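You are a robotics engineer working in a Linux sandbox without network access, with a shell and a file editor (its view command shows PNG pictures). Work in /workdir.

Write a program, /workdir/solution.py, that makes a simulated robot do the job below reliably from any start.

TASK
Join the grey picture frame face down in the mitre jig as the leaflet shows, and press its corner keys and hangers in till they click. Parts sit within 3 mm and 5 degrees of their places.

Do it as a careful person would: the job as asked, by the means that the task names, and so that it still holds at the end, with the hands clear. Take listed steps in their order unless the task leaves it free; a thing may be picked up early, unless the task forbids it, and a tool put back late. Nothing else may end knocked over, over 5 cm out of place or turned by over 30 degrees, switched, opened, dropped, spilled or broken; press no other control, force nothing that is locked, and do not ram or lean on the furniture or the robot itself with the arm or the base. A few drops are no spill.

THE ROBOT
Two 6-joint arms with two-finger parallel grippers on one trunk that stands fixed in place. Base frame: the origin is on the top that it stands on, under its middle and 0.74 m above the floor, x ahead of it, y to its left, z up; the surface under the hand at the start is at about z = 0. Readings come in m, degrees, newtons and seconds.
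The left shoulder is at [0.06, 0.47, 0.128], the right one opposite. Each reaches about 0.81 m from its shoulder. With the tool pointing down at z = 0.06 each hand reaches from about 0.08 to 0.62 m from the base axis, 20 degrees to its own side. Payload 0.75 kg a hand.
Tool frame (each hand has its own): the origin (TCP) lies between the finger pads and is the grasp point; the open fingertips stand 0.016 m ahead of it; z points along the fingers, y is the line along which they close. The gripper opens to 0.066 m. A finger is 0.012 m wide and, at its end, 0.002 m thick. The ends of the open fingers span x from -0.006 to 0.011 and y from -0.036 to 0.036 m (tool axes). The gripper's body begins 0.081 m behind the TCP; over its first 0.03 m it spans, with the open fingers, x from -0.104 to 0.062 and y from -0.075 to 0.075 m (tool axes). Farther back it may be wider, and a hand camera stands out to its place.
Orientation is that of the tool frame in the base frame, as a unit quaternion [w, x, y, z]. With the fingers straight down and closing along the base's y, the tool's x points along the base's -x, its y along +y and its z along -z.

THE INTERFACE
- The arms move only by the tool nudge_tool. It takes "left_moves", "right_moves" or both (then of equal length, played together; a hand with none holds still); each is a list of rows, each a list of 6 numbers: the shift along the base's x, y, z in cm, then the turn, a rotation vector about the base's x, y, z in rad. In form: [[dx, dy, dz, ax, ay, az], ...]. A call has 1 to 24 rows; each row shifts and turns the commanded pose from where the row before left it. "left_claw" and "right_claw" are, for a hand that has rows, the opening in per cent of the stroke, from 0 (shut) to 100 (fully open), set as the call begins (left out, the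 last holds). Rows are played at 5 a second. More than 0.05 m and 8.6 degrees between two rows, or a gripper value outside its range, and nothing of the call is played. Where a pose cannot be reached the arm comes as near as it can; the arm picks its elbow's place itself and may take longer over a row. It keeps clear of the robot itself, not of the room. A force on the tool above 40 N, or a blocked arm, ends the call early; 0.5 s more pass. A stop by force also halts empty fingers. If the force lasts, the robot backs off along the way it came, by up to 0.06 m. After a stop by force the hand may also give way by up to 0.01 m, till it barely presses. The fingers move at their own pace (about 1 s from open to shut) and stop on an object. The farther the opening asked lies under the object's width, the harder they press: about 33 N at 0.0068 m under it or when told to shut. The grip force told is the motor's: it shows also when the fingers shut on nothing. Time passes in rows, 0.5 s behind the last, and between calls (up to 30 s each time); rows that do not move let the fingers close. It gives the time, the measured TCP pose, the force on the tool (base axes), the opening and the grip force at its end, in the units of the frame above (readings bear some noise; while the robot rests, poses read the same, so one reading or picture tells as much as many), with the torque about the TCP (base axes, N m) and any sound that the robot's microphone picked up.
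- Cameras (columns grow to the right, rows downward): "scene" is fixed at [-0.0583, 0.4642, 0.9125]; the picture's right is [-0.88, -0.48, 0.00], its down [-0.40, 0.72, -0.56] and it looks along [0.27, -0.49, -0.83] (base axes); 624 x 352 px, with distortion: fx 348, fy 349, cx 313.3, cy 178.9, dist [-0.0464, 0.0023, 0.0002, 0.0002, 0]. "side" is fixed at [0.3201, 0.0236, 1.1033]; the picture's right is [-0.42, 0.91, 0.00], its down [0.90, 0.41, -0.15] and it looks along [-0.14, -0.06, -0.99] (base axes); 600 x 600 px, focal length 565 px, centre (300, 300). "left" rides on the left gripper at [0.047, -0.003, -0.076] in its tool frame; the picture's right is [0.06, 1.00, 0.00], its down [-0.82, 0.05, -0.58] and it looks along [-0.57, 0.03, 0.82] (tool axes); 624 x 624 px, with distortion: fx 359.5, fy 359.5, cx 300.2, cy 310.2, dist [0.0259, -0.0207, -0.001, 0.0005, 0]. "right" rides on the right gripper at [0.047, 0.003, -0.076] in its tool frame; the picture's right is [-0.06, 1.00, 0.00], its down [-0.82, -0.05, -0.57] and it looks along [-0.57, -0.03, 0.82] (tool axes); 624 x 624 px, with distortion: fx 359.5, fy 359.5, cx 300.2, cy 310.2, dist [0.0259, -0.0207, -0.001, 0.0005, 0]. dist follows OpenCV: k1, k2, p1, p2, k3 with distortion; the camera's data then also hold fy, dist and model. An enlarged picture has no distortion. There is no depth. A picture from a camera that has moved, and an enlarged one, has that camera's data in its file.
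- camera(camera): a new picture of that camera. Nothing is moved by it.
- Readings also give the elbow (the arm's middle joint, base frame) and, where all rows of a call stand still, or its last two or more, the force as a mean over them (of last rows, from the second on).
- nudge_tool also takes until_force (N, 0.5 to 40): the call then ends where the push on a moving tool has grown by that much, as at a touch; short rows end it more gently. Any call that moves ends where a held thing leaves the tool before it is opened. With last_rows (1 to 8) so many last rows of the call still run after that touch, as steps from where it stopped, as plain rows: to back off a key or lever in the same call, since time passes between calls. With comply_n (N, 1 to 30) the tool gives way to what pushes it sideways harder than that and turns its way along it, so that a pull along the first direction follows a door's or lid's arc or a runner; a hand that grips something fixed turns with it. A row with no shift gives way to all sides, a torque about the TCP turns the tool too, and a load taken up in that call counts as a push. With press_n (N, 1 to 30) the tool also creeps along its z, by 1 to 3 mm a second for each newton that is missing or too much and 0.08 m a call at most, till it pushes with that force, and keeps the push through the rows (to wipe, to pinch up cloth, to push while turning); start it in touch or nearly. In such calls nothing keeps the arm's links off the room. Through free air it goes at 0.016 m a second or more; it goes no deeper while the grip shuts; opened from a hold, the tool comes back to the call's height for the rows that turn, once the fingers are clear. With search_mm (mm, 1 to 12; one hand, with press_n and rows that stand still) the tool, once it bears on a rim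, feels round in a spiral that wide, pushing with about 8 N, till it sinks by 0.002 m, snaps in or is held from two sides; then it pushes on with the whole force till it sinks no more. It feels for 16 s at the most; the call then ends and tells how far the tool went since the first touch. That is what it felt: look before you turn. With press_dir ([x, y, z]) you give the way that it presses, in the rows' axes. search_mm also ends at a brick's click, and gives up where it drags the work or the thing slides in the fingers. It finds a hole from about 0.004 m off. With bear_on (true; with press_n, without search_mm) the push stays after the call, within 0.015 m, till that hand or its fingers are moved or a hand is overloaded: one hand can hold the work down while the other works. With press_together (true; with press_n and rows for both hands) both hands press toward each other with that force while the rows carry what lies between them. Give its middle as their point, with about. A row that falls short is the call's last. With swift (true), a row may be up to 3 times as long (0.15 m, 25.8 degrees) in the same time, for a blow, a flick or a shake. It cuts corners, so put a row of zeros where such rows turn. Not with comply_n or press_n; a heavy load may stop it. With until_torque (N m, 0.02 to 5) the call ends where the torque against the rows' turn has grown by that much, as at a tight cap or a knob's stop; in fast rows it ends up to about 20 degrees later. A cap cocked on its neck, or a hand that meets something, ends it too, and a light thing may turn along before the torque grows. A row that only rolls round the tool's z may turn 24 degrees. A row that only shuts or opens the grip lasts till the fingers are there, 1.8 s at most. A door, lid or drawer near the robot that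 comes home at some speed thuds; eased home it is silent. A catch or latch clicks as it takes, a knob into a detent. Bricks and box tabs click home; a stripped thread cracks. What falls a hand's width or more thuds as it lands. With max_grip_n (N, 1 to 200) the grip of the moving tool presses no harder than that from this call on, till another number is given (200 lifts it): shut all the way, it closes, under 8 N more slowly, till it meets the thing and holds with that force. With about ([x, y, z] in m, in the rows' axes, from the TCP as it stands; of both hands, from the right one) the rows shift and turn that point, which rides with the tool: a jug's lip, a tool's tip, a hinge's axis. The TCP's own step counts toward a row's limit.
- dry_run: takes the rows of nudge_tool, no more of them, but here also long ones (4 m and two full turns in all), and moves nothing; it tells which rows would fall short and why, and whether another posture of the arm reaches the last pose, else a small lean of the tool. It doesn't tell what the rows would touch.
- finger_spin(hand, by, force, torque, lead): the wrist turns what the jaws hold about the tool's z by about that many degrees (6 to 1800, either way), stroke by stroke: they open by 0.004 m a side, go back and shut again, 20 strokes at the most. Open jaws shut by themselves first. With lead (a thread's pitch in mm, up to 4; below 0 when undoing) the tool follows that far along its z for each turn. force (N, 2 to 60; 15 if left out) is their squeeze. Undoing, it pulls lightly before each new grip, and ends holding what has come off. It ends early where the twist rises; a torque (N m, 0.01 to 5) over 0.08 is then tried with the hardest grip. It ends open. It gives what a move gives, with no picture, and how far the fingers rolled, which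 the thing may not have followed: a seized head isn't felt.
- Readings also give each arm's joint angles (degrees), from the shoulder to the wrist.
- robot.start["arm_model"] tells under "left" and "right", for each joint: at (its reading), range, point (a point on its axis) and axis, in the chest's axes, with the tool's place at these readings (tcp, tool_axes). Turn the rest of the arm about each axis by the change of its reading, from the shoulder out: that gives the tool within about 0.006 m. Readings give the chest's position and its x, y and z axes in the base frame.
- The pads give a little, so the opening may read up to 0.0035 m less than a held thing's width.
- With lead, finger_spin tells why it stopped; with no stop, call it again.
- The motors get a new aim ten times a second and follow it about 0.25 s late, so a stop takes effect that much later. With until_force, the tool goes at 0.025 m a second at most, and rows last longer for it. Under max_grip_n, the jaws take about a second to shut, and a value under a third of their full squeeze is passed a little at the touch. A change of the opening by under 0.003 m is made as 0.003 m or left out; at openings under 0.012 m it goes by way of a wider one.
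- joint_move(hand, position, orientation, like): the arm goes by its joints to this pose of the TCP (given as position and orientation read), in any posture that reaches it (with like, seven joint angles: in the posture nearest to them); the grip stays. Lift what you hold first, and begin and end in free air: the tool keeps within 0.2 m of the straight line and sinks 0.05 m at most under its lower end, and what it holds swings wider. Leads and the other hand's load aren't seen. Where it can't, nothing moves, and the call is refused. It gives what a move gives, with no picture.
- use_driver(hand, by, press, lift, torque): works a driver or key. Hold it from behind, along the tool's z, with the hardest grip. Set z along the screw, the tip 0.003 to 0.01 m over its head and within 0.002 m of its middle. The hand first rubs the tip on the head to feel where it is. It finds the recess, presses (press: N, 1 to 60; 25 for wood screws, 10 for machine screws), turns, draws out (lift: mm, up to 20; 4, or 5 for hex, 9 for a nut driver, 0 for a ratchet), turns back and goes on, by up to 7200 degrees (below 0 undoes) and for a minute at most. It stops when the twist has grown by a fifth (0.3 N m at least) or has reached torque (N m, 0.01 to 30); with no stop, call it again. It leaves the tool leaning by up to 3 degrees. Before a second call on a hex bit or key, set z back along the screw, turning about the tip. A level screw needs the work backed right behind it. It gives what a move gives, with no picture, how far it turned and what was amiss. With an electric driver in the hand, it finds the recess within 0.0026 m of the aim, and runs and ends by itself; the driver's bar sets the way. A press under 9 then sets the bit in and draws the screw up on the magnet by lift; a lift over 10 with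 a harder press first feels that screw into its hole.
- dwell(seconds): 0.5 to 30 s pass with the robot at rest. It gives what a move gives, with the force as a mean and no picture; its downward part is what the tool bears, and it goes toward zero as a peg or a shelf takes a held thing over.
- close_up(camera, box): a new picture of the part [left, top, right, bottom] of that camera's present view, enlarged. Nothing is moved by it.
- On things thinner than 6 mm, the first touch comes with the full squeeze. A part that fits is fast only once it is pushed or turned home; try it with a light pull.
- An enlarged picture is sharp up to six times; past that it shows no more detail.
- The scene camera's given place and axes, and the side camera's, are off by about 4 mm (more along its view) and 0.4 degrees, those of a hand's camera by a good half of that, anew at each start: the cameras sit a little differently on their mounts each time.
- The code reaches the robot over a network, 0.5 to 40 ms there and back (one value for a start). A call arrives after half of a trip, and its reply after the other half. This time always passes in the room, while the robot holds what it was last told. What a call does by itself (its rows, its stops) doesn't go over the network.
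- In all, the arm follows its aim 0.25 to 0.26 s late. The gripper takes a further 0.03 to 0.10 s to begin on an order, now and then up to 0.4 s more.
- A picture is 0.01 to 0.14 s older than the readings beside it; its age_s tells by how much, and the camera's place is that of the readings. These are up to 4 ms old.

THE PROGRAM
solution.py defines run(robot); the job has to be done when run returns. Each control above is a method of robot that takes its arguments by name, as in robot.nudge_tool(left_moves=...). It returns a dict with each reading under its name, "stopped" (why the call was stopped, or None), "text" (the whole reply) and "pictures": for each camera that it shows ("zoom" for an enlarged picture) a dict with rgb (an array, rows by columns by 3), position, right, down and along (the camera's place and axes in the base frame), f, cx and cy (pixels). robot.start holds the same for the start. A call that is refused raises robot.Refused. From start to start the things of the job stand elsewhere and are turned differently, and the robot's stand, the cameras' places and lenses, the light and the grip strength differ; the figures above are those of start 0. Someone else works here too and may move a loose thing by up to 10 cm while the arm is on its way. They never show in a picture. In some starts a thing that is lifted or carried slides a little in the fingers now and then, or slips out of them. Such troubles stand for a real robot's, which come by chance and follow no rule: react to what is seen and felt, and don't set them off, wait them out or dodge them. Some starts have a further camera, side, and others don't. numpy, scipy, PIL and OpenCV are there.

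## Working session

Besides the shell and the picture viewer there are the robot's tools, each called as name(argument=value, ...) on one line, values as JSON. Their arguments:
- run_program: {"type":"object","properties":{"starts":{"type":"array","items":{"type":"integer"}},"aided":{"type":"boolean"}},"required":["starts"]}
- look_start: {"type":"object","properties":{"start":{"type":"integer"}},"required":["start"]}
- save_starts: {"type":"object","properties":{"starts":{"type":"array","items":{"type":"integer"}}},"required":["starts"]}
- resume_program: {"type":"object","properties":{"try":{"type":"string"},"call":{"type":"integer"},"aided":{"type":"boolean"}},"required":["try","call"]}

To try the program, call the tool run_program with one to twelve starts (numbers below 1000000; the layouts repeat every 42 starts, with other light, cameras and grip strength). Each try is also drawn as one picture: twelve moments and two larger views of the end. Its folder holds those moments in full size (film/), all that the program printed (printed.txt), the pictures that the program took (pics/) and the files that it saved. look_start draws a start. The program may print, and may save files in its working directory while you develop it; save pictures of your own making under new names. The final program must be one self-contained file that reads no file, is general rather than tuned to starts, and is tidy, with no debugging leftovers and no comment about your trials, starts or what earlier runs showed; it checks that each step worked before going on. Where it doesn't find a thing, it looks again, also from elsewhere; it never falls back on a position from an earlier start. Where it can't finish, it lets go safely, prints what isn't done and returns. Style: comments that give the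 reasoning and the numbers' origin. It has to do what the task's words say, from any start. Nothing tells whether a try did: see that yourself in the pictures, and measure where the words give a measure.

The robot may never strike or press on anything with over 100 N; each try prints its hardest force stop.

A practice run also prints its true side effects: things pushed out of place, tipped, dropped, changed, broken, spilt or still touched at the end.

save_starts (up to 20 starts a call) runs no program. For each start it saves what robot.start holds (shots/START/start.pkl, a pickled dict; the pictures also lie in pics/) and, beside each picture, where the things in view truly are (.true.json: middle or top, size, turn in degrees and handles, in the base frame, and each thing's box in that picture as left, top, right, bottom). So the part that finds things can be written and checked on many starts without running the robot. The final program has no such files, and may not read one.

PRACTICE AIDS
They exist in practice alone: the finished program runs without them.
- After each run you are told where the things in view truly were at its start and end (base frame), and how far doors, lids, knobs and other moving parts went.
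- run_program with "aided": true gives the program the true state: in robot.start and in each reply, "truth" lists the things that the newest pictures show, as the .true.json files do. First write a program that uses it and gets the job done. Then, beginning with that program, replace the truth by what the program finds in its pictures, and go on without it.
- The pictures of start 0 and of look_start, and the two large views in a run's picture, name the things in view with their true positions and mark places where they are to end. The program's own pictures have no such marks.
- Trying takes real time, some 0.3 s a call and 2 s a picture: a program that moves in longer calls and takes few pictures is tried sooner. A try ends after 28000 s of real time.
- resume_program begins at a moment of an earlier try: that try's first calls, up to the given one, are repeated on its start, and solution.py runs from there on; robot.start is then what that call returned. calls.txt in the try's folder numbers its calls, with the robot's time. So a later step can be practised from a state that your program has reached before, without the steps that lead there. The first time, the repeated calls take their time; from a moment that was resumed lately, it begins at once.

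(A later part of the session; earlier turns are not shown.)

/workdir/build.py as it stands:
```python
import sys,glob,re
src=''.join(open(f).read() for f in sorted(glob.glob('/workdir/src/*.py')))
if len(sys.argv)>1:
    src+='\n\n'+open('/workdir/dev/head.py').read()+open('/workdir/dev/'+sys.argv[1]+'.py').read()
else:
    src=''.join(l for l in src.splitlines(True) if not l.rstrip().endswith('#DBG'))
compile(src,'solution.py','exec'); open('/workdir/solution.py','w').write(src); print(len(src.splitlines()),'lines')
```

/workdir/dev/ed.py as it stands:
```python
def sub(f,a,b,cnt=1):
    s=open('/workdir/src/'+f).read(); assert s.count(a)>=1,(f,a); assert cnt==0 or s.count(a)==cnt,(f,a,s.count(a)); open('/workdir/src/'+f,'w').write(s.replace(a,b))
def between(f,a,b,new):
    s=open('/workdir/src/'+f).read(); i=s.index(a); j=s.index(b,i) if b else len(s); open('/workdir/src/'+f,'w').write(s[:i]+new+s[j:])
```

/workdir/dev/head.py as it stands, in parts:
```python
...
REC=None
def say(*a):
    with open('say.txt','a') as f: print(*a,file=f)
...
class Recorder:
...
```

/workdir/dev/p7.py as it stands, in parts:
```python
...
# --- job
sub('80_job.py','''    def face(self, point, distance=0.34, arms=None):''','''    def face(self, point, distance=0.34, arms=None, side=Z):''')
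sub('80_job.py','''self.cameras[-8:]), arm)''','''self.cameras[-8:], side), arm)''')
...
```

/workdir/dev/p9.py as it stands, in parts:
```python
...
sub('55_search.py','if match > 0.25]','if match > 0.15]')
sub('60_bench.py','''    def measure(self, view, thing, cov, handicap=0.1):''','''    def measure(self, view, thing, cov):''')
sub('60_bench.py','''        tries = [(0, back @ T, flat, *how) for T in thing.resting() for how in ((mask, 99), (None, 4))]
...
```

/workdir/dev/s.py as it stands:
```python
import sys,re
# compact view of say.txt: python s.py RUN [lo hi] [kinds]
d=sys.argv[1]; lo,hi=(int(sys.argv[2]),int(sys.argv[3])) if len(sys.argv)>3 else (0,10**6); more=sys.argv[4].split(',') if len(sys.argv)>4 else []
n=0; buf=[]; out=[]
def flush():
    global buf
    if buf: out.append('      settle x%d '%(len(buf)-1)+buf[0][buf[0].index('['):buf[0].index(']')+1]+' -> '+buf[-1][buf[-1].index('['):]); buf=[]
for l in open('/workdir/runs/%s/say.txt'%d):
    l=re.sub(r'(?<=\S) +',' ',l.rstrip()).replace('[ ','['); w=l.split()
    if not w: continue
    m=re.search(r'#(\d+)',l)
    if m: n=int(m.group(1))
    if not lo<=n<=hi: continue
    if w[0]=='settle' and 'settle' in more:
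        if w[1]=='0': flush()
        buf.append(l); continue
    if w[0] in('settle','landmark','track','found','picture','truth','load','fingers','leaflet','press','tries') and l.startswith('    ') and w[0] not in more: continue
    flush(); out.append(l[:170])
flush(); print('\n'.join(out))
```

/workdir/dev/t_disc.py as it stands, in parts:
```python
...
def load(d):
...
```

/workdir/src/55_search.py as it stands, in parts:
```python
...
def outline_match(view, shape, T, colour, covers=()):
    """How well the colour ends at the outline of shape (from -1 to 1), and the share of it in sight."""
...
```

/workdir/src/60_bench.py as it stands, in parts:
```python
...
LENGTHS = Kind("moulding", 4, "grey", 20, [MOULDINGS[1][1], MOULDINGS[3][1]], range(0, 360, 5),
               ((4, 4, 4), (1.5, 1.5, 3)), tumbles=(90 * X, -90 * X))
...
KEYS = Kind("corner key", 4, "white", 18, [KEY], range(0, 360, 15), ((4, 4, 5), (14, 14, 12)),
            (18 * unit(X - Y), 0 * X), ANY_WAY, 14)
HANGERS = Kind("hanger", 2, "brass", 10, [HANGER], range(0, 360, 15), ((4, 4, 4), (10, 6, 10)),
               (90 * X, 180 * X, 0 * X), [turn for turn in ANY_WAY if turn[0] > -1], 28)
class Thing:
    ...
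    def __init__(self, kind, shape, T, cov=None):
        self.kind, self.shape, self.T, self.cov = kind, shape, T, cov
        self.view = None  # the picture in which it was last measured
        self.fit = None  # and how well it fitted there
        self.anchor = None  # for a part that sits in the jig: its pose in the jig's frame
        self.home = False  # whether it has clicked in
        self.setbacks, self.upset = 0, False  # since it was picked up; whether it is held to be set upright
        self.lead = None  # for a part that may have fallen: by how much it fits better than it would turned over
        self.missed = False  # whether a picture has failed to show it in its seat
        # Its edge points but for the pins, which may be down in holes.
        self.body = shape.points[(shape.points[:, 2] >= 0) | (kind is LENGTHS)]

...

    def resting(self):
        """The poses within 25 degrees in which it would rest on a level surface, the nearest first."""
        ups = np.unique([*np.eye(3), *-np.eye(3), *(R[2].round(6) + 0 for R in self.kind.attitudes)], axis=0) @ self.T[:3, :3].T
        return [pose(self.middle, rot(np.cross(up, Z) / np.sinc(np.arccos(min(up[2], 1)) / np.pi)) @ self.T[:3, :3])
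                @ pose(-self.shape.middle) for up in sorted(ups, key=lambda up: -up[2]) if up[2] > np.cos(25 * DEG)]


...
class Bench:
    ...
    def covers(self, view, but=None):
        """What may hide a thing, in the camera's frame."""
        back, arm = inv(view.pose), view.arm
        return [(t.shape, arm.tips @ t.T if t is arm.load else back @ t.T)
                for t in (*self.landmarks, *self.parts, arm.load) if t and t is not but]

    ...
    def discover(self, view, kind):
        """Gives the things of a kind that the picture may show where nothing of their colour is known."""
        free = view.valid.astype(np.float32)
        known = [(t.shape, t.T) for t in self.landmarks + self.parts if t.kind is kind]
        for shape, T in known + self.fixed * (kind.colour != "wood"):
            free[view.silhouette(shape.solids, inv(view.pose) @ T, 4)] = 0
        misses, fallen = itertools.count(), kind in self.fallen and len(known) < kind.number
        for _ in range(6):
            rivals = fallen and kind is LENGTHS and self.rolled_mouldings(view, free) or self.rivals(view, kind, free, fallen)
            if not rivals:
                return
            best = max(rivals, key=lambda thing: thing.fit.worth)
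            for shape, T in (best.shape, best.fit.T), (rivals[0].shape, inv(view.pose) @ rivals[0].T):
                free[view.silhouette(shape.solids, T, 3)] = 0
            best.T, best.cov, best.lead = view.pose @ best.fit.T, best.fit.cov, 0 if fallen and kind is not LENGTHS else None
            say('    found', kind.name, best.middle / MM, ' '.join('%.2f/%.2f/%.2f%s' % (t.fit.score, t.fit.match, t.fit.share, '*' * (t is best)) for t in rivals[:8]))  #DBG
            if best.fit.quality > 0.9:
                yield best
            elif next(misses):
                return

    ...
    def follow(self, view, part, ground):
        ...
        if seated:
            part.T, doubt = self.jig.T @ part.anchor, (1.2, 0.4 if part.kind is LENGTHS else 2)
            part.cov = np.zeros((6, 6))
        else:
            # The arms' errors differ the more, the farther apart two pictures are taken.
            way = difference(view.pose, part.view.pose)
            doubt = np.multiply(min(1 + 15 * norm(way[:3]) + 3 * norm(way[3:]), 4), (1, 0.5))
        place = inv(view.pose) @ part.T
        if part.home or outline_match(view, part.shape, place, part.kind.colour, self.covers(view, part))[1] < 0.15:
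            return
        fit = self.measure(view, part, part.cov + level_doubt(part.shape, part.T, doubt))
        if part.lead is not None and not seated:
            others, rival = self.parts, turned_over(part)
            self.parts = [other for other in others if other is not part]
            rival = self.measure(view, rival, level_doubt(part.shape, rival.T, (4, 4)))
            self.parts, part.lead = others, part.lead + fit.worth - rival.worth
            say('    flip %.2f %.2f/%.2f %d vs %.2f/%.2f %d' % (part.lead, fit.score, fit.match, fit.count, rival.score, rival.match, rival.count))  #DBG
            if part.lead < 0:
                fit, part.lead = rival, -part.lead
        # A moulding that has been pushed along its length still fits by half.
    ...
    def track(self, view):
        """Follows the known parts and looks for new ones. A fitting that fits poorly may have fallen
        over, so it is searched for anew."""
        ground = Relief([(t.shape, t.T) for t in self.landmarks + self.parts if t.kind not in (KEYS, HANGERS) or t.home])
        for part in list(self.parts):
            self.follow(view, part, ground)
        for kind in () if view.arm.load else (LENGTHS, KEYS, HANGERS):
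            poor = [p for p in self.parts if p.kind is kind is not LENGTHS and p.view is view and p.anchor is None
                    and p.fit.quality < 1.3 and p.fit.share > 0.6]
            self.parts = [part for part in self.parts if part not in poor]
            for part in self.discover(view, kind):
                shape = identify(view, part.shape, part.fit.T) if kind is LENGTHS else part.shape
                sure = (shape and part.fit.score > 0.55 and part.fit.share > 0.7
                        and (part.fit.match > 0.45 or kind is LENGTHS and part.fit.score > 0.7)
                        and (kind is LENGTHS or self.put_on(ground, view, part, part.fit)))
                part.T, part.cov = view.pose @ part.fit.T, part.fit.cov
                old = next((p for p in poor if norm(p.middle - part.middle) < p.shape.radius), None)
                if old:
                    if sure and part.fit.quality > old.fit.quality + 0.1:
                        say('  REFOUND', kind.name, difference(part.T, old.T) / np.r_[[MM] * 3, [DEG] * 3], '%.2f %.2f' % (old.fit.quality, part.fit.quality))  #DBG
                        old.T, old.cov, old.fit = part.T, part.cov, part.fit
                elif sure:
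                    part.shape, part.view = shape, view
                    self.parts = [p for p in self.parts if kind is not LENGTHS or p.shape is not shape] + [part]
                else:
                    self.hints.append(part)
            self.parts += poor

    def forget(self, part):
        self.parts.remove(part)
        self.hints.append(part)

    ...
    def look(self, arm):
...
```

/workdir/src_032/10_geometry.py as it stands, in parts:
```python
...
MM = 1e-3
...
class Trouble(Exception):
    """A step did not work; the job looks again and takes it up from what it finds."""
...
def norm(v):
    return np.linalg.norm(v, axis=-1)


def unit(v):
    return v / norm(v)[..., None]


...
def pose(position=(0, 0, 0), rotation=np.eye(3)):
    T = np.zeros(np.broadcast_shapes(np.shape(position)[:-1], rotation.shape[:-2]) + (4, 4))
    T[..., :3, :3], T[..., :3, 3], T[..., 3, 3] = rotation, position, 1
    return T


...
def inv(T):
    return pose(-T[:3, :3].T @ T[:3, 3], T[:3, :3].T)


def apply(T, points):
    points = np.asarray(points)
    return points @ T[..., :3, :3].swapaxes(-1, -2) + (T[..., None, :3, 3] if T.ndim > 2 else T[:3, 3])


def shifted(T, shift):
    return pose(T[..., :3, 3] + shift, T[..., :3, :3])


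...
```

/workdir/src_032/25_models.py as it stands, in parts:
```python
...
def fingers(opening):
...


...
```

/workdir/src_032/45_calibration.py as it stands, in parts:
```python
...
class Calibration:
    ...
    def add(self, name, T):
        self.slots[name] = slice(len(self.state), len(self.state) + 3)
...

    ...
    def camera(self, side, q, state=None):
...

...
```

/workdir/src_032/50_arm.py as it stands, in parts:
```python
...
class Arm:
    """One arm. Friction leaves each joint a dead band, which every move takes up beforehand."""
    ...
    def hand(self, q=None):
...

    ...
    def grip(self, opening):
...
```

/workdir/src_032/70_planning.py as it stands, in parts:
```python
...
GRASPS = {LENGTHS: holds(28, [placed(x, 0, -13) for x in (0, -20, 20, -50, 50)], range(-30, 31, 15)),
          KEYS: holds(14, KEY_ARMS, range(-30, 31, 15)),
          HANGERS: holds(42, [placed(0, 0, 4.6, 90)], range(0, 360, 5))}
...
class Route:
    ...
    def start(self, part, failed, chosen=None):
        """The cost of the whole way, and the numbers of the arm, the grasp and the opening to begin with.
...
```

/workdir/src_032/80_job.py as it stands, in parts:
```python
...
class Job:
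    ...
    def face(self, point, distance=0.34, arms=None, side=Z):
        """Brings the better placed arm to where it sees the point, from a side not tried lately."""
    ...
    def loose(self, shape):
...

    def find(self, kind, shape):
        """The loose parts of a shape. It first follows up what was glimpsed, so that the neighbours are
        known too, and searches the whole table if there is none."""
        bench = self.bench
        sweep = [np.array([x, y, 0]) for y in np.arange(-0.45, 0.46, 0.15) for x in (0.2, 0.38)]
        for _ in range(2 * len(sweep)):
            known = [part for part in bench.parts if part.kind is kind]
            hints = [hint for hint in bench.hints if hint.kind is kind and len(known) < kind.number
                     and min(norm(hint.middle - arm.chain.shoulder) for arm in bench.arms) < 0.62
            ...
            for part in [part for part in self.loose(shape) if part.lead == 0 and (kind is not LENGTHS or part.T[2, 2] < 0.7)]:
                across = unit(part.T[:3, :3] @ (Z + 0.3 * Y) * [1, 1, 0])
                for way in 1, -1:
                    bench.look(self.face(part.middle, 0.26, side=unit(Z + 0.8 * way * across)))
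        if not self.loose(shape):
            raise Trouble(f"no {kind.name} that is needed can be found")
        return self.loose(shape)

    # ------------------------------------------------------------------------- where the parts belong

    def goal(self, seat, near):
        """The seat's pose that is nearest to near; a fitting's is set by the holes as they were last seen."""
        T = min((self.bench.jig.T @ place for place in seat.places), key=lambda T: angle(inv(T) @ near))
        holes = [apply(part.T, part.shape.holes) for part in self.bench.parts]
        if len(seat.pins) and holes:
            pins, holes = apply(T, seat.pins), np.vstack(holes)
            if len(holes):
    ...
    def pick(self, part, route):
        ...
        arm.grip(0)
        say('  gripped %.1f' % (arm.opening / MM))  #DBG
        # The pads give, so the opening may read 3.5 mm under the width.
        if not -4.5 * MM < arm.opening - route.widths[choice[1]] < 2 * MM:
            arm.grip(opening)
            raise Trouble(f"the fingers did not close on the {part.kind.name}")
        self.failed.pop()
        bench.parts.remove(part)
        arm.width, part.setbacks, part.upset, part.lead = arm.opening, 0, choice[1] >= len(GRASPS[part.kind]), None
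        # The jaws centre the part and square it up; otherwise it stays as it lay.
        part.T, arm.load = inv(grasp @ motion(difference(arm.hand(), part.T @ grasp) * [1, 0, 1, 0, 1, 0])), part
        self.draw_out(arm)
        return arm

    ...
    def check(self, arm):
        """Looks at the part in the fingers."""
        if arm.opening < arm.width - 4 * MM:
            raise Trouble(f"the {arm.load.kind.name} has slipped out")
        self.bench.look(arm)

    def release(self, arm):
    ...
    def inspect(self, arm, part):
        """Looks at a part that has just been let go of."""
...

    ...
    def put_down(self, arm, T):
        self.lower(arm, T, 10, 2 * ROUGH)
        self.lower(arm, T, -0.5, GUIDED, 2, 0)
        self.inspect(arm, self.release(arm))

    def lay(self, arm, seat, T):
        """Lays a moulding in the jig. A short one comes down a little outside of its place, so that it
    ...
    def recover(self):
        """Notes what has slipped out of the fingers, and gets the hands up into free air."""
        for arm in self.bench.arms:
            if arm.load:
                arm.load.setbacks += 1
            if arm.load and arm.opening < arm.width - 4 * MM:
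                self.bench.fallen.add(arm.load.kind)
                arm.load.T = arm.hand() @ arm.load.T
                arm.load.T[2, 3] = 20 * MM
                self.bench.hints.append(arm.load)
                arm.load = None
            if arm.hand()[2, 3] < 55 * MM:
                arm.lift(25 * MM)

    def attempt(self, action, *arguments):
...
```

```bash
cd /workdir/dev; cat > p10.py <<'E'
from ed import *
between('80_job.py','''    def find(self, kind, shape):''','''    # ------------------------------------------------------------------------- where the parts belong''','''    def examine(self, kind, point):
        """Looks at a place from above. Which way up a fallen part lies shows only from the sides."""
        bench, distance = self.bench, 0.32 if kind is LENGTHS else 0.27
        view = bench.look(self.face(point, distance))
        unsure = [part for part in (bench.hints if kind is LENGTHS else bench.parts)
                  if part.kind is kind and kind in bench.fallen and part.view is view and not part.lead
                  and part.fallen and part.fit.quality > 1.1 and norm(part.middle - point) < 0.12]
        if unsure:
            part = max(unsure, key=lambda part: part.fit.quality)
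            across = np.cross(unit(part.T[:3, 0] * [1, 1, 0]), Z)
            for way in 0.9, -0.9:
                bench.look(self.face(part.middle, distance, side=unit(Z + way * across)))

    def find(self, kind, shape):
        """The loose parts of a shape. It first follows up what was glimpsed, so that the neighbours are
        known too, and searches the whole table if there is none."""
        bench, visited = self.bench, []
        sweep = list(itertools.product((0.2, 0.38), np.arange(-0.45, 0.46, 0.15), [0]))
        while len(visited) < 24:
            known = [part for part in bench.parts if part.kind is kind]
            hints = [hint for hint in bench.hints if hint.kind is kind and len(known) < kind.number
                     and min(norm(hint.middle - arm.chain.shoulder) for arm in bench.arms) < 0.62
                     and all(part.shape.distance(apply(inv(part.T), hint.middle)) > 10 * MM for part in known)
                     and sum(norm(hint.middle - point) < 0.05 for point in visited) < 2]
            if hints:
                point = max(hints, key=lambda hint: hint.fit.quality).middle
                bench.hints = [hint for hint in bench.hints if hint.kind is not kind or norm(hint.middle - point) > 0.03]
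            elif self.loose(shape) or not sweep:
                break
            else:  # the place least seen of late; mouldings are laid out on the left, fittings on the right
                bench.fallen.add(kind)
                sweep.sort(key=lambda p: min(norm((p - camera[:3, 3])[:2]) for camera in self.cameras[-14:])
                           + 0.2 * p[1] * (1 if kind is LENGTHS else -1))
                point = np.array(sweep.pop())
            say('  hunt', kind.name, point / MM, len(hints))  #DBG
            visited.append(point)
            self.examine(kind, point)
        if not self.loose(shape):
            raise Trouble(f"no {kind.name} that is needed can be found")
        return self.loose(shape)

''')
sub('80_job.py','''        """Looks at the part in the fingers."""
        if arm.opening < arm.width - 4 * MM:
            raise Trouble(f"the {arm.load.kind.name} has slipped out")
''','''        """Looks at the part in the fingers."""
        if arm.opening < arm.width - 3 * MM:
            raise Trouble(f"the {arm.load.kind.name} has slipped")
''')
between('80_job.py','''        for arm in self.bench.arms:
            if arm.load:
                arm.load.setbacks += 1''','''            if arm.hand()[2, 3] < 55 * MM:''','''        for arm in self.bench.arms:
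            if part := arm.load:
                part.setbacks += 1
                if arm.opening < arm.width - 3 * MM:
                    # It is gone, or hangs some 8 mm lower by a narrower place and has to be taken anew.
                    self.bench.fallen.add(part.kind)
                    arm.width, part.setbacks, part.T = arm.opening, 2, shifted(part.T, 8 * MM * Z)
                if arm.opening < 2 * MM:
                    part.T, arm.load = arm.hand() @ part.T, None
                    part.T[2, 3] = 20 * MM
                    self.bench.hints.append(part)
''')
sub('80_job.py','''"""Notes what has slipped out of the fingers''','''"""Notes what has slipped in the fingers''')
sub('80_job.py','''        self.inspect(arm, self.release(arm))

    def lay(''','''        part = self.release(arm)
        if part.upset:  # it topples, and has to be found again
            self.bench.fallen.add(part.kind)
            self.bench.forget(part)
        else:
            self.inspect(arm, part)

    def lay(''')
sub('80_job.py','''arm.width, part.setbacks, part.upset, part.lead = arm.opening, 0, choice[1] >= len(GRASPS[part.kind]), None''','''arm.width, part.setbacks, part.upset, part.fallen = arm.opening, 0, choice[1] >= len(GRASPS[part.kind]), False''')
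sub('60_bench.py','''        self.lead = None  # for a part that may have fallen: by how much it fits better than it would turned over
''','''        self.fallen, self.lead = False, 0  # whether it may have fallen; how much better it fits than turned over
''')
sub('60_bench.py','''best.T, best.cov, best.lead = view.pose @ best.fit.T, best.fit.cov, 0 if fallen and kind is not LENGTHS else None''','''best.T, best.cov, best.view, best.fallen = view.pose @ best.fit.T, best.fit.cov, view, fallen''')
sub('60_bench.py','''        if part.lead is not None and not seated:''','''        if part.fallen and part.kind is not LENGTHS and not seated:''')
sub('60_bench.py','''                    part.shape, part.view = shape, view
''','''                    part.shape = shape
''')
sub('60_bench.py','''        if part.home or outline_match(view, part.shape, place, part.kind.colour, self.covers(view, part))[1] < 0.15:
            return
''','''        if (part.home or part.tiny(view)
                or outline_match(view, part.shape, place, part.kind.colour, self.covers(view, part))[1] < 0.15):
            return
''')
sub('60_bench.py','''    def resting(self):''','''    def tiny(self, view):
        """Whether it is under 32 pixels across, too small to be measured."""
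        return self.shape.radius * view.f < 16 * norm(self.middle - view.pose[:3, 3])

    def resting(self):''')
sub('60_bench.py','''sure = (shape and part.fit.score > 0.55 and part.fit.share > 0.7''','''sure = (shape and part.fit.score > 0.55 and part.fit.share > 0.7 and not part.tiny(view)''')
E
python p10.py
cat > e_grem.py <<'E'
# practice only: lets go of parts in mid-travel to exercise the recovery
import zlib as _zlib
_run=run; _drive=Arm.drive; _travel=Arm.travel
G=dict(on=False,left={},rng=None)
def _t(self,goal,relief,opening=None):
    G['on']=self.load is not None
    try: _travel(self,goal,relief,opening)
    finally: G['on']=False
def _d(self,path,opening=None,learn=0.5):
    if G['on'] and learn==0.8 and len(path)>4 and not self.load.upset and G['left'].get(self.load.kind,0)>0 and G['rng'].random()<0.7:
        G['left'][self.load.kind]-=1; k=G['rng'].integers(1,len(path))
        _drive(self,path[:k],None,learn)
        rest=path[k:k+3]; _drive(self,rest,self.opening+6*MM,learn); self.grip(0)
        m=self.hand()[:3,3]; c=[t for t in REC.truth if t['name'].endswith(self.load.kind.name)]
        say('GREMLIN',self.load.kind.name,'#%d'%REC.n,m/MM,'opening %.1f'%(self.opening/MM),[(t['centre'],t['tilt']) for t in sorted(c,key=lambda t:norm(m-t['centre']))[:1]])
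        raise Trouble('let go on purpose')
    return _drive(self,path,opening,learn)
Arm.travel=_t; Arm.drive=_d
def run(robot):
    G['rng']=np.random.default_rng(_zlib.crc32(robot.start['pictures']['left']['rgb'].tobytes()))
    G['left']={LENGTHS:NL,KEYS:NK,HANGERS:NH}
    try: _run(Recorder(robot))
    except Exception: say(_tb.format_exc()); print(_tb.format_exc()[-600:])
NL,NK,NH=3,2,1
E
cd ..; python build.py e_job
```

```text
2002 lines
```

run_program(starts=[36], aided=true)

```text
start 36: the program ran to its end; ended at 629 s after 394 calls; force stops 0; side effects: none; picture: runs/033_start36/film.png
truly, at the start (base frame, m): plain long moulding middle [0.325, 0.244, 0.016], turned 1.0 degrees; plain short moulding middle [0.35, 0.364, 0.016], turned 167.0 degrees; drilled long moulding middle [0.213, 0.295, 0.016], turned 3.0 degrees; drilled short moulding middle [0.326, 0.184, 0.016], turned 1.0 degrees; corner key middle [0.362, -0.41, 0.012], turned -169.0 degrees; corner key middle [0.265, -0.309, 0.015], turned -1.0 degrees; corner key middle [0.296, -0.212, 0.012], turned 4.0 degrees; corner key middle [0.376, -0.347, 0.015], turned 134.0 degrees; bridge hanger middle [0.255, -0.393, 0.011], turned -19.0 degrees; bridge hanger middle [0.355, -0.27, 0.011], turned 56.0 degrees; mitre jig middle [0.29, -0.03, 0.014], turned -90.0 degrees; fittings board middle [0.31, -0.31, 0.009], turned -90.0 degrees; joining leaflet middle [0.585, -0.055, 0.133], turned -90.0 degrees; moulding board middle [0.324, 0.274, 0.003], turned -89.0 degrees; lantern plinth middle [0.597, -0.491, 0.012], turned -88.0 degrees
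truly, at the end (base frame, m): plain long moulding middle [0.214, -0.03, 0.024], turned -90.0 degrees; plain short moulding middle [0.291, -0.136, 0.024], turned 0.0 degrees; drilled long moulding middle [0.367, -0.031, 0.024], turned 90.0 degrees; drilled short moulding middle [0.29, 0.076, 0.024], turned -180.0 degrees; corner key middle [0.224, 0.066, 0.034], turned -91.0 degrees; corner key middle [0.357, -0.127, 0.034], turned 91.0 degrees; corner key middle [0.357, 0.066, 0.034], turned -179.0 degrees; corner key middle [0.224, -0.127, 0.034], turned 0.0 degrees; bridge hanger middle [0.37, -0.031, 0.035], turned 90.0 degrees; bridge hanger middle [0.29, 0.079, 0.035], turned 0.0 degrees; fittings board middle [0.31, -0.311, 0.009], turned -90.0 degrees; moulding board middle [0.324, 0.274, 0.003], turned -89.0 degrees; lantern plinth middle [0.597, -0.491, 0.012], turned -88.0 degrees
Setback: the moulding is not where it was
Setback: the right arm can't reach that pose
The frame is joined; all keys and hangers are in.
```

```bash
cd /workdir; python dev/s.py 033_start36 0 150 | cut -c1-170; grep -n -B8 -A4 "can't reach" runs/033_start36/say.txt | grep -v "track\|landmark\|tries" | cut -c1-200; python build.py e_grem
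```

```text
== stage #18 t=30 wall 53 ['drilled long moulding']
  pick moulding [218.1 294.8 16.9] cost 1.0 0 6 0
  pick moulding [217.8 295.8 16.7] cost -0.0 0 6 0
  gripped 27.2
  to drilled long moulding [368.6 -30.5 34.0] [0.0 0.0 89.5] hand z [0.0 -0.3 -1.0] x 0.3
  laid [0.3 0.4 0.8]
  released True [368.3 -31.8 23.7]
== stage #43 t=84 wall 102 ['plain long moulding']
  pick moulding [330.3 239.6 19.6] cost 0.5 0 4 0
  pick moulding [330.2 242.8 15.9] cost -0.5 0 4 0
  gripped 27.2
  to plain long moulding [216.1 -30.7 34.0] [-0.0 -0.0 -90.7] hand z [0.0 0.0 -1.0] x 0.0
  laid [1.5 4.4 2.4]
  released True [217.5 -27.7 24.6]
== stage #69 t=118 wall 145 ['drilled short moulding']
  pick moulding [332.5 184.5 15.7] cost 0.3 0 4 0
  FORGET moulding [332.5 184.5 15.7] 0.58/0.52/0.81 False
TROUBLE the moulding is not where it was
== stage #71 t=125 wall 152 ['drilled short moulding']
  hunt moulding [301.5 183.8 15.5] 4
  pick moulding [301.6 184.5 16.0] cost 0.3 0 5 0
  pick moulding [301.7 184.5 16.2] cost -0.7 0 5 0
  gripped 27.2
  to drilled short moulding [294.6 76.1 34.0] [0.0 0.0 179.4] hand z [-0.0 -0.0 -1.0] x 0.0
  laid [0.3 -0.1 0.9]
  released True [294.3 76.5 24.1]
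== stage #97 t=163 wall 195 ['plain short moulding']
  pick moulding [355.7 363.5 15.1] cost 5.3 0 3 0
  pick moulding [357.1 363.8 14.8] cost 4.3 0 3 0
  gripped 27.2
  to rest [292.5 -49.7 34.0] [-0.0 -0.0 -90.0] hand z [0.0 -0.3 -1.0] x 0.3
  released False [293.8 -50.3 24.0]
== stage #114 t=185 wall 219 ['plain short moulding']
  pick moulding [293.8 -50.3 24.0] cost 1.7 1 27 0
  pick moulding [293.2 -50.7 24.4] cost 0.7 1 27 0
  gripped 27.2
  to plain short moulding [291.8 -136.3 34.0] [0.0 0.0 -0.6] hand z [-0.3 0.0 -1.0] x -0.3
  laid [0.3 0.1 0.4]
  released True [291.5 -136.4 24.2]
== stage #140 t=224 wall 261 ['near right corner key', 'far right corner key', 'far left corner key', 'near left corner key']
  pick corner key [374.5 -347.3 16.5] cost 0.3 1 4 0
  REFOUND corner key [0.9 -14.6 -2.5 8.9 -3.8 -7.5] 1.15 1.37
  pick corner key [375.9 -348.9 14.7] cost -0.5 1 4 0
  gripped 13.2
1718-    picture #296 right tips [ 253.2 -398.9   29.0]
1719-      truth  bridge hanger [ 256.0 -394.0   11.0] -19.0 90 err [-4.1  0.5 -0.2] dyaw -0.5 tilt 90.8
1720-      settle 0 [-11.2   0.1  14.6  -0.1   0.0  -0.1] 0.0 [ 0.3 -2.7 -8.2]
1721-  SHORT [ -4.8   0.9 -14.3] [-17.9 -17.2 158.4  50.0  47.9  58.6]
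1722:TROUBLE the right arm can't reach that pose
1723-== stage #298 t=468 wall 557 ['far hanger', 'left hanger']
1724-  pick hanger [ 254.5 -395.1   10.8] cost 8.8 1 36 0
2022 lines
```

run_program(starts=[42,43,45,48,50,54,58,61], aided=true)

```text
start 42: the simulator could not run this start; take another

start 43: the program ran to its end; ended at 1740 s after 763 calls; force stops 1, the hardest at 40 N; side effects: none; picture: runs/034_start43/film.png
truly, at the start (base frame, m): plain long moulding middle [0.315, 0.367, 0.016], turned 6.0 degrees; plain short moulding middle [0.361, 0.503, 0.016], turned -159.0 degrees; drilled long moulding middle [0.309, 0.427, 0.016], turned 6.0 degrees; drilled short moulding middle [0.321, 0.307, 0.016], turned 6.0 degrees; corner key middle [0.27, -0.334, 0.009], turned 106.0 degrees; corner key middle [0.181, -0.123, 0.012], turned -108.0 degrees; corner key middle [0.255, -0.227, 0.017], turned 180.0 degrees; corner key middle [0.36, -0.331, 0.009], turned 140.0 degrees; bridge hanger middle [0.349, -0.21, 0.011], turned 103.0 degrees; bridge hanger middle [0.427, -0.314, 0.007], turned 83.0 degrees; fittings board middle [0.31, -0.21, 0.009], turned -90.0 degrees; mitre jig middle [0.29, 0.07, 0.014], turned -90.0 degrees; joining leaflet middle [0.563, 0.024, 0.133], turned -87.0 degrees; moulding board middle [0.312, 0.397, 0.003], turned -84.0 degrees; lantern plinth middle [0.564, -0.382, 0.012], turned -64.0 degrees
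truly, at the end (base frame, m): plain long moulding middle [0.214, 0.069, 0.024], turned -90.0 degrees; plain short moulding middle [0.29, -0.036, 0.024], turned 0.0 degrees; drilled long moulding middle [0.366, 0.069, 0.024], turned 90.0 degrees; drilled short moulding middle [0.29, 0.175, 0.024], turned -180.0 degrees; corner key middle [0.226, 0.16, 0.043], turned 3.0 degrees; corner key middle [0.224, -0.027, 0.034], turned 1.0 degrees; corner key middle [0.356, 0.166, 0.034], turned 179.0 degrees; corner key middle [0.357, -0.027, 0.034], turned 91.0 degrees; bridge hanger middle [0.29, 0.178, 0.035], turned 0.0 degrees; bridge hanger middle [0.369, 0.069, 0.035], turned -90.0 degrees; moulding board middle [0.312, 0.397, 0.003], turned -84.0 degrees; fittings board middle [0.31, -0.209, 0.009], turned -90.0 degrees; lantern plinth middle [0.564, -0.382, 0.012], turned -64.0 degrees
truly, parts that move: door lever turns from 0 (shut) to 40 (open) degrees: -0 at the start, -0 to -0 on the way, -0 at the end
Setback: let go on purpose
Setback: let go on purpose
Setback: let go on purpose
Setback: let go on purpose
Setback: let go on purpose
Setback: the far right corner key is not in its holes
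Setback: the near left corner key does not find its holes
Setback: the corner key is not where it was
Setback: the corner key is not where it was
Setback: no hand can take the corner key as it lies
Setback: no hand can take the corner key as it lies
Setback: no hand can take the corner key as it lies
Setback: the left arm was stopped in row 2 (left hand): the force on the tool passed its limit at 40 N (the readings are from after the stop); the commanded pose is now the measured one
Setback: let go on purpose
The frame is joined; all keys and hangers are in.

start 45: the program ran to its end; ended at 1156 s after 326 calls; force stops 0; side effects: none; picture: runs/034_start45/film.png
truly, at the start (base frame, m): plain long moulding middle [0.411, 0.206, 0.016], turned -172.0 degrees; plain short moulding middle [0.344, 0.361, 0.016], turned 16.0 degrees; drilled long moulding middle [0.289, 0.27, 0.016], turned 11.0 degrees; drilled short moulding middle [0.366, 0.14, 0.016], turned 6.0 degrees; corner key middle [0.202, -0.342, 0.017], turned 157.0 degrees; corner key middle [0.252, -0.448, 0.015], turned -130.0 degrees; corner key middle [0.317, -0.293, 0.017], turned 24.0 degrees; corner key middle [0.432, -0.291, 0.009], turned -161.0 degrees; bridge hanger middle [0.353, -0.425, 0.011], turned -104.0 degrees; bridge hanger middle [0.41, -0.36, 0.011], turned -71.0 degrees; mitre jig middle [0.29, -0.08, 0.014], turned -90.0 degrees; joining leaflet middle [0.575, -0.08, 0.133], turned -90.0 degrees; moulding board middle [0.295, 0.24, 0.003], turned -79.0 degrees; fittings board middle [0.304, -0.372, 0.009], turned -84.0 degrees; lantern plinth middle [0.54, -0.531, 0.012], turned -62.0 degrees
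truly, at the end (base frame, m): plain long moulding middle [0.411, 0.206, 0.016], turned -172.0 degrees; plain short moulding middle [0.344, 0.361, 0.016], turned 16.0 degrees; drilled long moulding middle [0.143, -0.223, 0.014], turned 88.0 degrees; drilled short moulding middle [0.366, 0.14, 0.016], turned 6.0 degrees; corner key middle [0.202, -0.342, 0.017], turned 157.0 degrees; corner key middle [0.252, -0.448, 0.015], turned -130.0 degrees; corner key middle [0.317, -0.293, 0.017], turned 24.0 degrees; corner key middle [0.432, -0.291, 0.009], turned -161.0 degrees; bridge hanger middle [0.353, -0.425, 0.011], turned -104.0 degrees; bridge hanger middle [0.41, -0.36, 0.011], turned -71.0 degrees; fittings board middle [0.304, -0.372, 0.009], turned -84.0 degrees; lantern plinth middle [0.54, -0.531, 0.012], turned -62.0 degrees; moulding board middle [0.295, 0.24, 0.003], turned -79.0 degrees
Setback: the moulding is not where it was
Setback: let go on purpose
Setback: let go on purpose
Setback: no hand can take the moulding as it lies
Setback: no moulding that is needed can be found
Setback: no moulding that is needed can be found
Not done: drilled long moulding, plain long moulding, drilled short moulding, plain short moulding, near right corner key, far right corner key, far left corner key, near left corner key, far hanger, left hanger

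start 48: the simulator could not run this start; take another

start 50: the simulator could not run this start; take another

start 54: the simulator could not run this start; take another

start 58: the simulator could not run this start; take another

start 61: the simulator could not run this start; take another
```

```bash
cd /workdir; ls -d runs/034*; ls runs/034_start42 runs/034_start48 2>&1 | head -20; df -h /workdir | tail -1; free -m | head -2; du -sh runs; grep -h GREMLIN runs/034*/say.txt | cut -c1-160; python dev/s.py 034_start45 0 200 | cut -c1-170
```

```text
runs/034_start42
runs/034_start43
runs/034_start45
runs/034_start48
runs/034_start50
runs/034_start54
runs/034_start58
runs/034_start61
runs/034_start42:
log.pkl
pics
printed.txt
say.txt
snap.pkl
solution.py
v

runs/034_start48:
log.pkl
pics
printed.txt
say.txt
snap.pkl
solution.py
v
/dev/vda        252G   11G   71G  13% /
               total        used        free      shared  buff/cache   available
Mem:            3984         378        3331          13         514        3606
8.1G	runs
GREMLIN moulding #63 [273.4  62.4  56.9] opening 0.0 [([0.295, 0.12, 0.041], 2)]
GREMLIN moulding #128 [356.0 247.5  44.6] opening 0.0 [([0.336, 0.314, 0.016], 0)]
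GREMLIN corner key #191 [ 277.1 -174.7   70.8] opening 0.0 [([0.287, -0.185, 0.015], 42)]
GREMLIN corner key #243 [ 416.0 -202.1   51.1] opening 0.0 [([0.451, -0.138, 0.009], 180)]
GREMLIN moulding #32 [377.0  97.4  56.3] opening 0.0 [([0.421, 0.173, 0.022], 10)]
GREMLIN moulding #80 [263.9 123.4  52.7] opening 0.0 [([0.296, 0.185, 0.032], 11)]
GREMLIN moulding #121 [298.0 184.3  60.8] opening 0.0 [([0.301, 0.207, 0.029], 15)]
GREMLIN corner key #192 [ 254.1 -139.8   56.0] opening 0.0 [([0.315, -0.17, 0.026], 180)]
GREMLIN corner key #207 [234.5 -40.0  62.1] opening 0.0 [([0.257, -0.101, 0.013], 166)]
GREMLIN hanger #671 [328.7  61.1  52.7] opening 0.0 [([0.309, 0.027, 0.019], 90)]
GREMLIN moulding #37 [372.4 204.0  63.9] opening 0.0 [([0.411, 0.206, 0.016], 0)]
GREMLIN moulding #60 [366.0 -65.9  54.0] opening 0.0 [([0.417, -0.039, 0.028], 88)]
GREMLIN moulding #58 [281.9  72.4  59.2] opening 0.0 [([0.308, 0.142, 0.041], 2)]
GREMLIN moulding #79 [209.7 -30.2  53.0] opening 0.0 [([0.232, -0.013, 0.036], 1)]
GREMLIN moulding #122 [293.0 116.0  61.5] opening 0.0 [([0.308, 0.129, 0.023], 5)]
GREMLIN corner key #211 [ 228.4 -140.1   68.2] opening 0.0 [([0.221, -0.199, 0.009], 7)]
GREMLIN corner key #225 [ 306.4 -207.8   60.8] opening 0.0 [([0.341, -0.237, 0.021], 21)]
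GREMLIN moulding #60 [281.5  73.4  60.0] opening 0.0 [([0.301, 0.138, 0.041], 2)]
GREMLIN moulding #151 [212.4 -30.1  54.4] opening 0.0 [([0.264, 0.026, 0.032], 6)]
GREMLIN moulding #32 [361.9 186.2  63.9] opening 0.0 [([0.282, 0.199, 0.016], 0)]
GREMLIN moulding #48 [385.7  68.5  58.8] opening 0.0 [([0.381, 0.151, 0.028], 11)]
GREMLIN moulding #80 [376.4  -4.2  55.4] opening 0.0 [([0.441, 0.062, 0.01], 0)]
GREMLIN corner key #223 [ 293.0 -166.8   69.0] opening 0.0 [([0.315, -0.178, 0.015], 42)]
GREMLIN corner key #249 [ 289.1 -209.1   53.9] opening 0.0 [([0.315, -0.178, 0.015], 42)]
GREMLIN moulding #34 [369.9 258.2  67.6] opening 0.0 [([0.318, 0.223, 0.016], 0)]
GREMLIN moulding #79 [249.9  70.7  66.3] opening 0.0 [([0.259, 0.139, 0.037], 0)]
GREMLIN moulding #98 [209.7 -30.4  55.0] opening 0.0 [([0.254, 0.003, 0.024], 0)]
GREMLIN corner key #251 [ 345.6 -135.8   63.8] opening 0.0 [([0.347, -0.204, 0.009], 180)]
GREMLIN corner key #279 [ 346.5 -128.8   63.2] opening 0.0 [([0.347, -0.204, 0.009], 180)]
GREMLIN moulding #32 [365.7 -26.2  54.3] opening 0.0 [([0.381, 0.035, 0.036], 6)]
GREMLIN moulding #83 [294.9 118.7  60.6] opening 0.0 [([0.308, 0.188, 0.036], 0)]
GREMLIN moulding #114 [212.0 -27.9  53.1] opening 0.0 [([0.23, -0.014, 0.035], 1)]
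  FORGET corner key [374.8 531.9 17.6] 0.32/0.05/1.00 True
== stage #18 t=30 wall 141 ['drilled long moulding']
  pick moulding [292.1 261.2 21.9] cost 1.8 0 26 0
  FORGET moulding [292.1 261.2 21.9] 0.08/0.00/0.70 False
TROUBLE the moulding is not where it was
== stage #21 t=64 wall 160 ['drilled long moulding']
  hunt moulding [292.1 261.2 21.9] 3
  pick moulding [298.2 299.3 16.2] cost 2.4 0 26 0
  pick moulding [297.8 298.8 16.6] cost 1.4 0 26 0
  gripped 27.3
  to drilled long moulding [366.0 -81.6 34.0] [0.0 0.0 89.6] hand z [-0.0 -0.3 -1.0] x 0.3
GREMLIN moulding #37 [372.4 204.0 63.9] opening 0.0 [([0.411, 0.206, 0.016], 0)]
TROUBLE let go on purpose
== stage #37 t=92 wall 186 ['drilled long moulding']
  hunt moulding [298.5 299.6 16.1] 1
  pick moulding [315.0 274.6 15.5] cost 1.8 0 26 0
  pick moulding [314.8 274.4 16.5] cost 0.8 0 26 0
  gripped 27.3
  to drilled long moulding [366.0 -82.3 34.0] [0.0 0.0 89.6] hand z [0.0 -0.3 -1.0] x 0.3
GREMLIN moulding #60 [366.0 -65.9 54.0] opening 0.0 [([0.417, -0.039, 0.028], 88)]
TROUBLE let go on purpose
== stage #61 t=153 wall 275 ['drilled long moulding']
  hunt moulding [296.5 273.4 28.5] 7
  hunt moulding [365.7 -86.3 10.0] 7
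  hunt moulding [410.5 -46.8 48.0] 9
  hunt moulding [411.7 -60.8 26.9] 11
  hunt moulding [354.9 279.0 -3.1] 8
  FORGET corner key [475.7 98.2 9.2] 0.18/-0.06/0.95 True
  hunt moulding [278.4 283.6 3.4] 7
  hunt moulding [590.0 -508.2 13.5] 6
  hunt moulding [429.5 -4.1 34.4] 5
  hunt moulding [443.9 -69.8 -10.1] 5
  hunt moulding [583.0 -585.9 6.4] 5
  hunt moulding [610.9 -514.4 -8.0] 4
  hunt moulding [491.3 -591.8 7.0] 2
  hunt moulding [513.9 -481.9 10.0] 1
  hunt moulding [200.0 450.0 0.0] 0
  hunt moulding [380.0 450.0 0.0] 0
  hunt moulding [200.0 -300.0 0.0] 0
  hunt moulding [380.0 300.0 0.0] 0
  hunt moulding [200.0 300.0 0.0] 0
  hunt moulding [380.0 150.0 0.0] 0
  hunt moulding [380.0 -0.0 0.0] 0
  FORGET corner key [443.0 -289.6 21.0] 0.27/0.34/0.55 True
  pick moulding [417.2 -38.9 22.8] cost 13.5 1 70 0
  pick moulding [414.4 -49.0 29.4] cost 11.7 1 70 0
  gripped 19.2
  to rest [136.6 -219.6 24.0] [35.2 35.2 84.9] hand z [0.7 0.1 -0.7] x -0.1
  FORGET moulding [351.3 354.4 25.1] 0.69/0.01/0.58 True
== stage #169 t=591 wall 2873 ['drilled long moulding']
  hunt moulding [412.8 -59.9 27.2] 17
  hunt moulding [400.2 -76.9 55.6] 9
  hunt moulding [130.1 -220.5 17.3] 9
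  hunt moulding [347.6 370.4 9.9] 8
  pick moulding [143.6 -222.1 12.7] cost inf 0 0 0
TROUBLE no hand can take the moulding as it lies
== stage #183 t=632 wall 2910 ['drilled long moulding']
  hunt moulding [142.7 -222.0 13.2] 5
  hunt moulding [142.7 -222.0 13.0] 6
  REFOUND corner key [-1.1 1.5 3.8 -8.2 7.3 -2.4] 1.15 1.42
  hunt moulding [402.6 -22.4 47.1] 4
  hunt moulding [612.6 -516.9 5.0] 3
```

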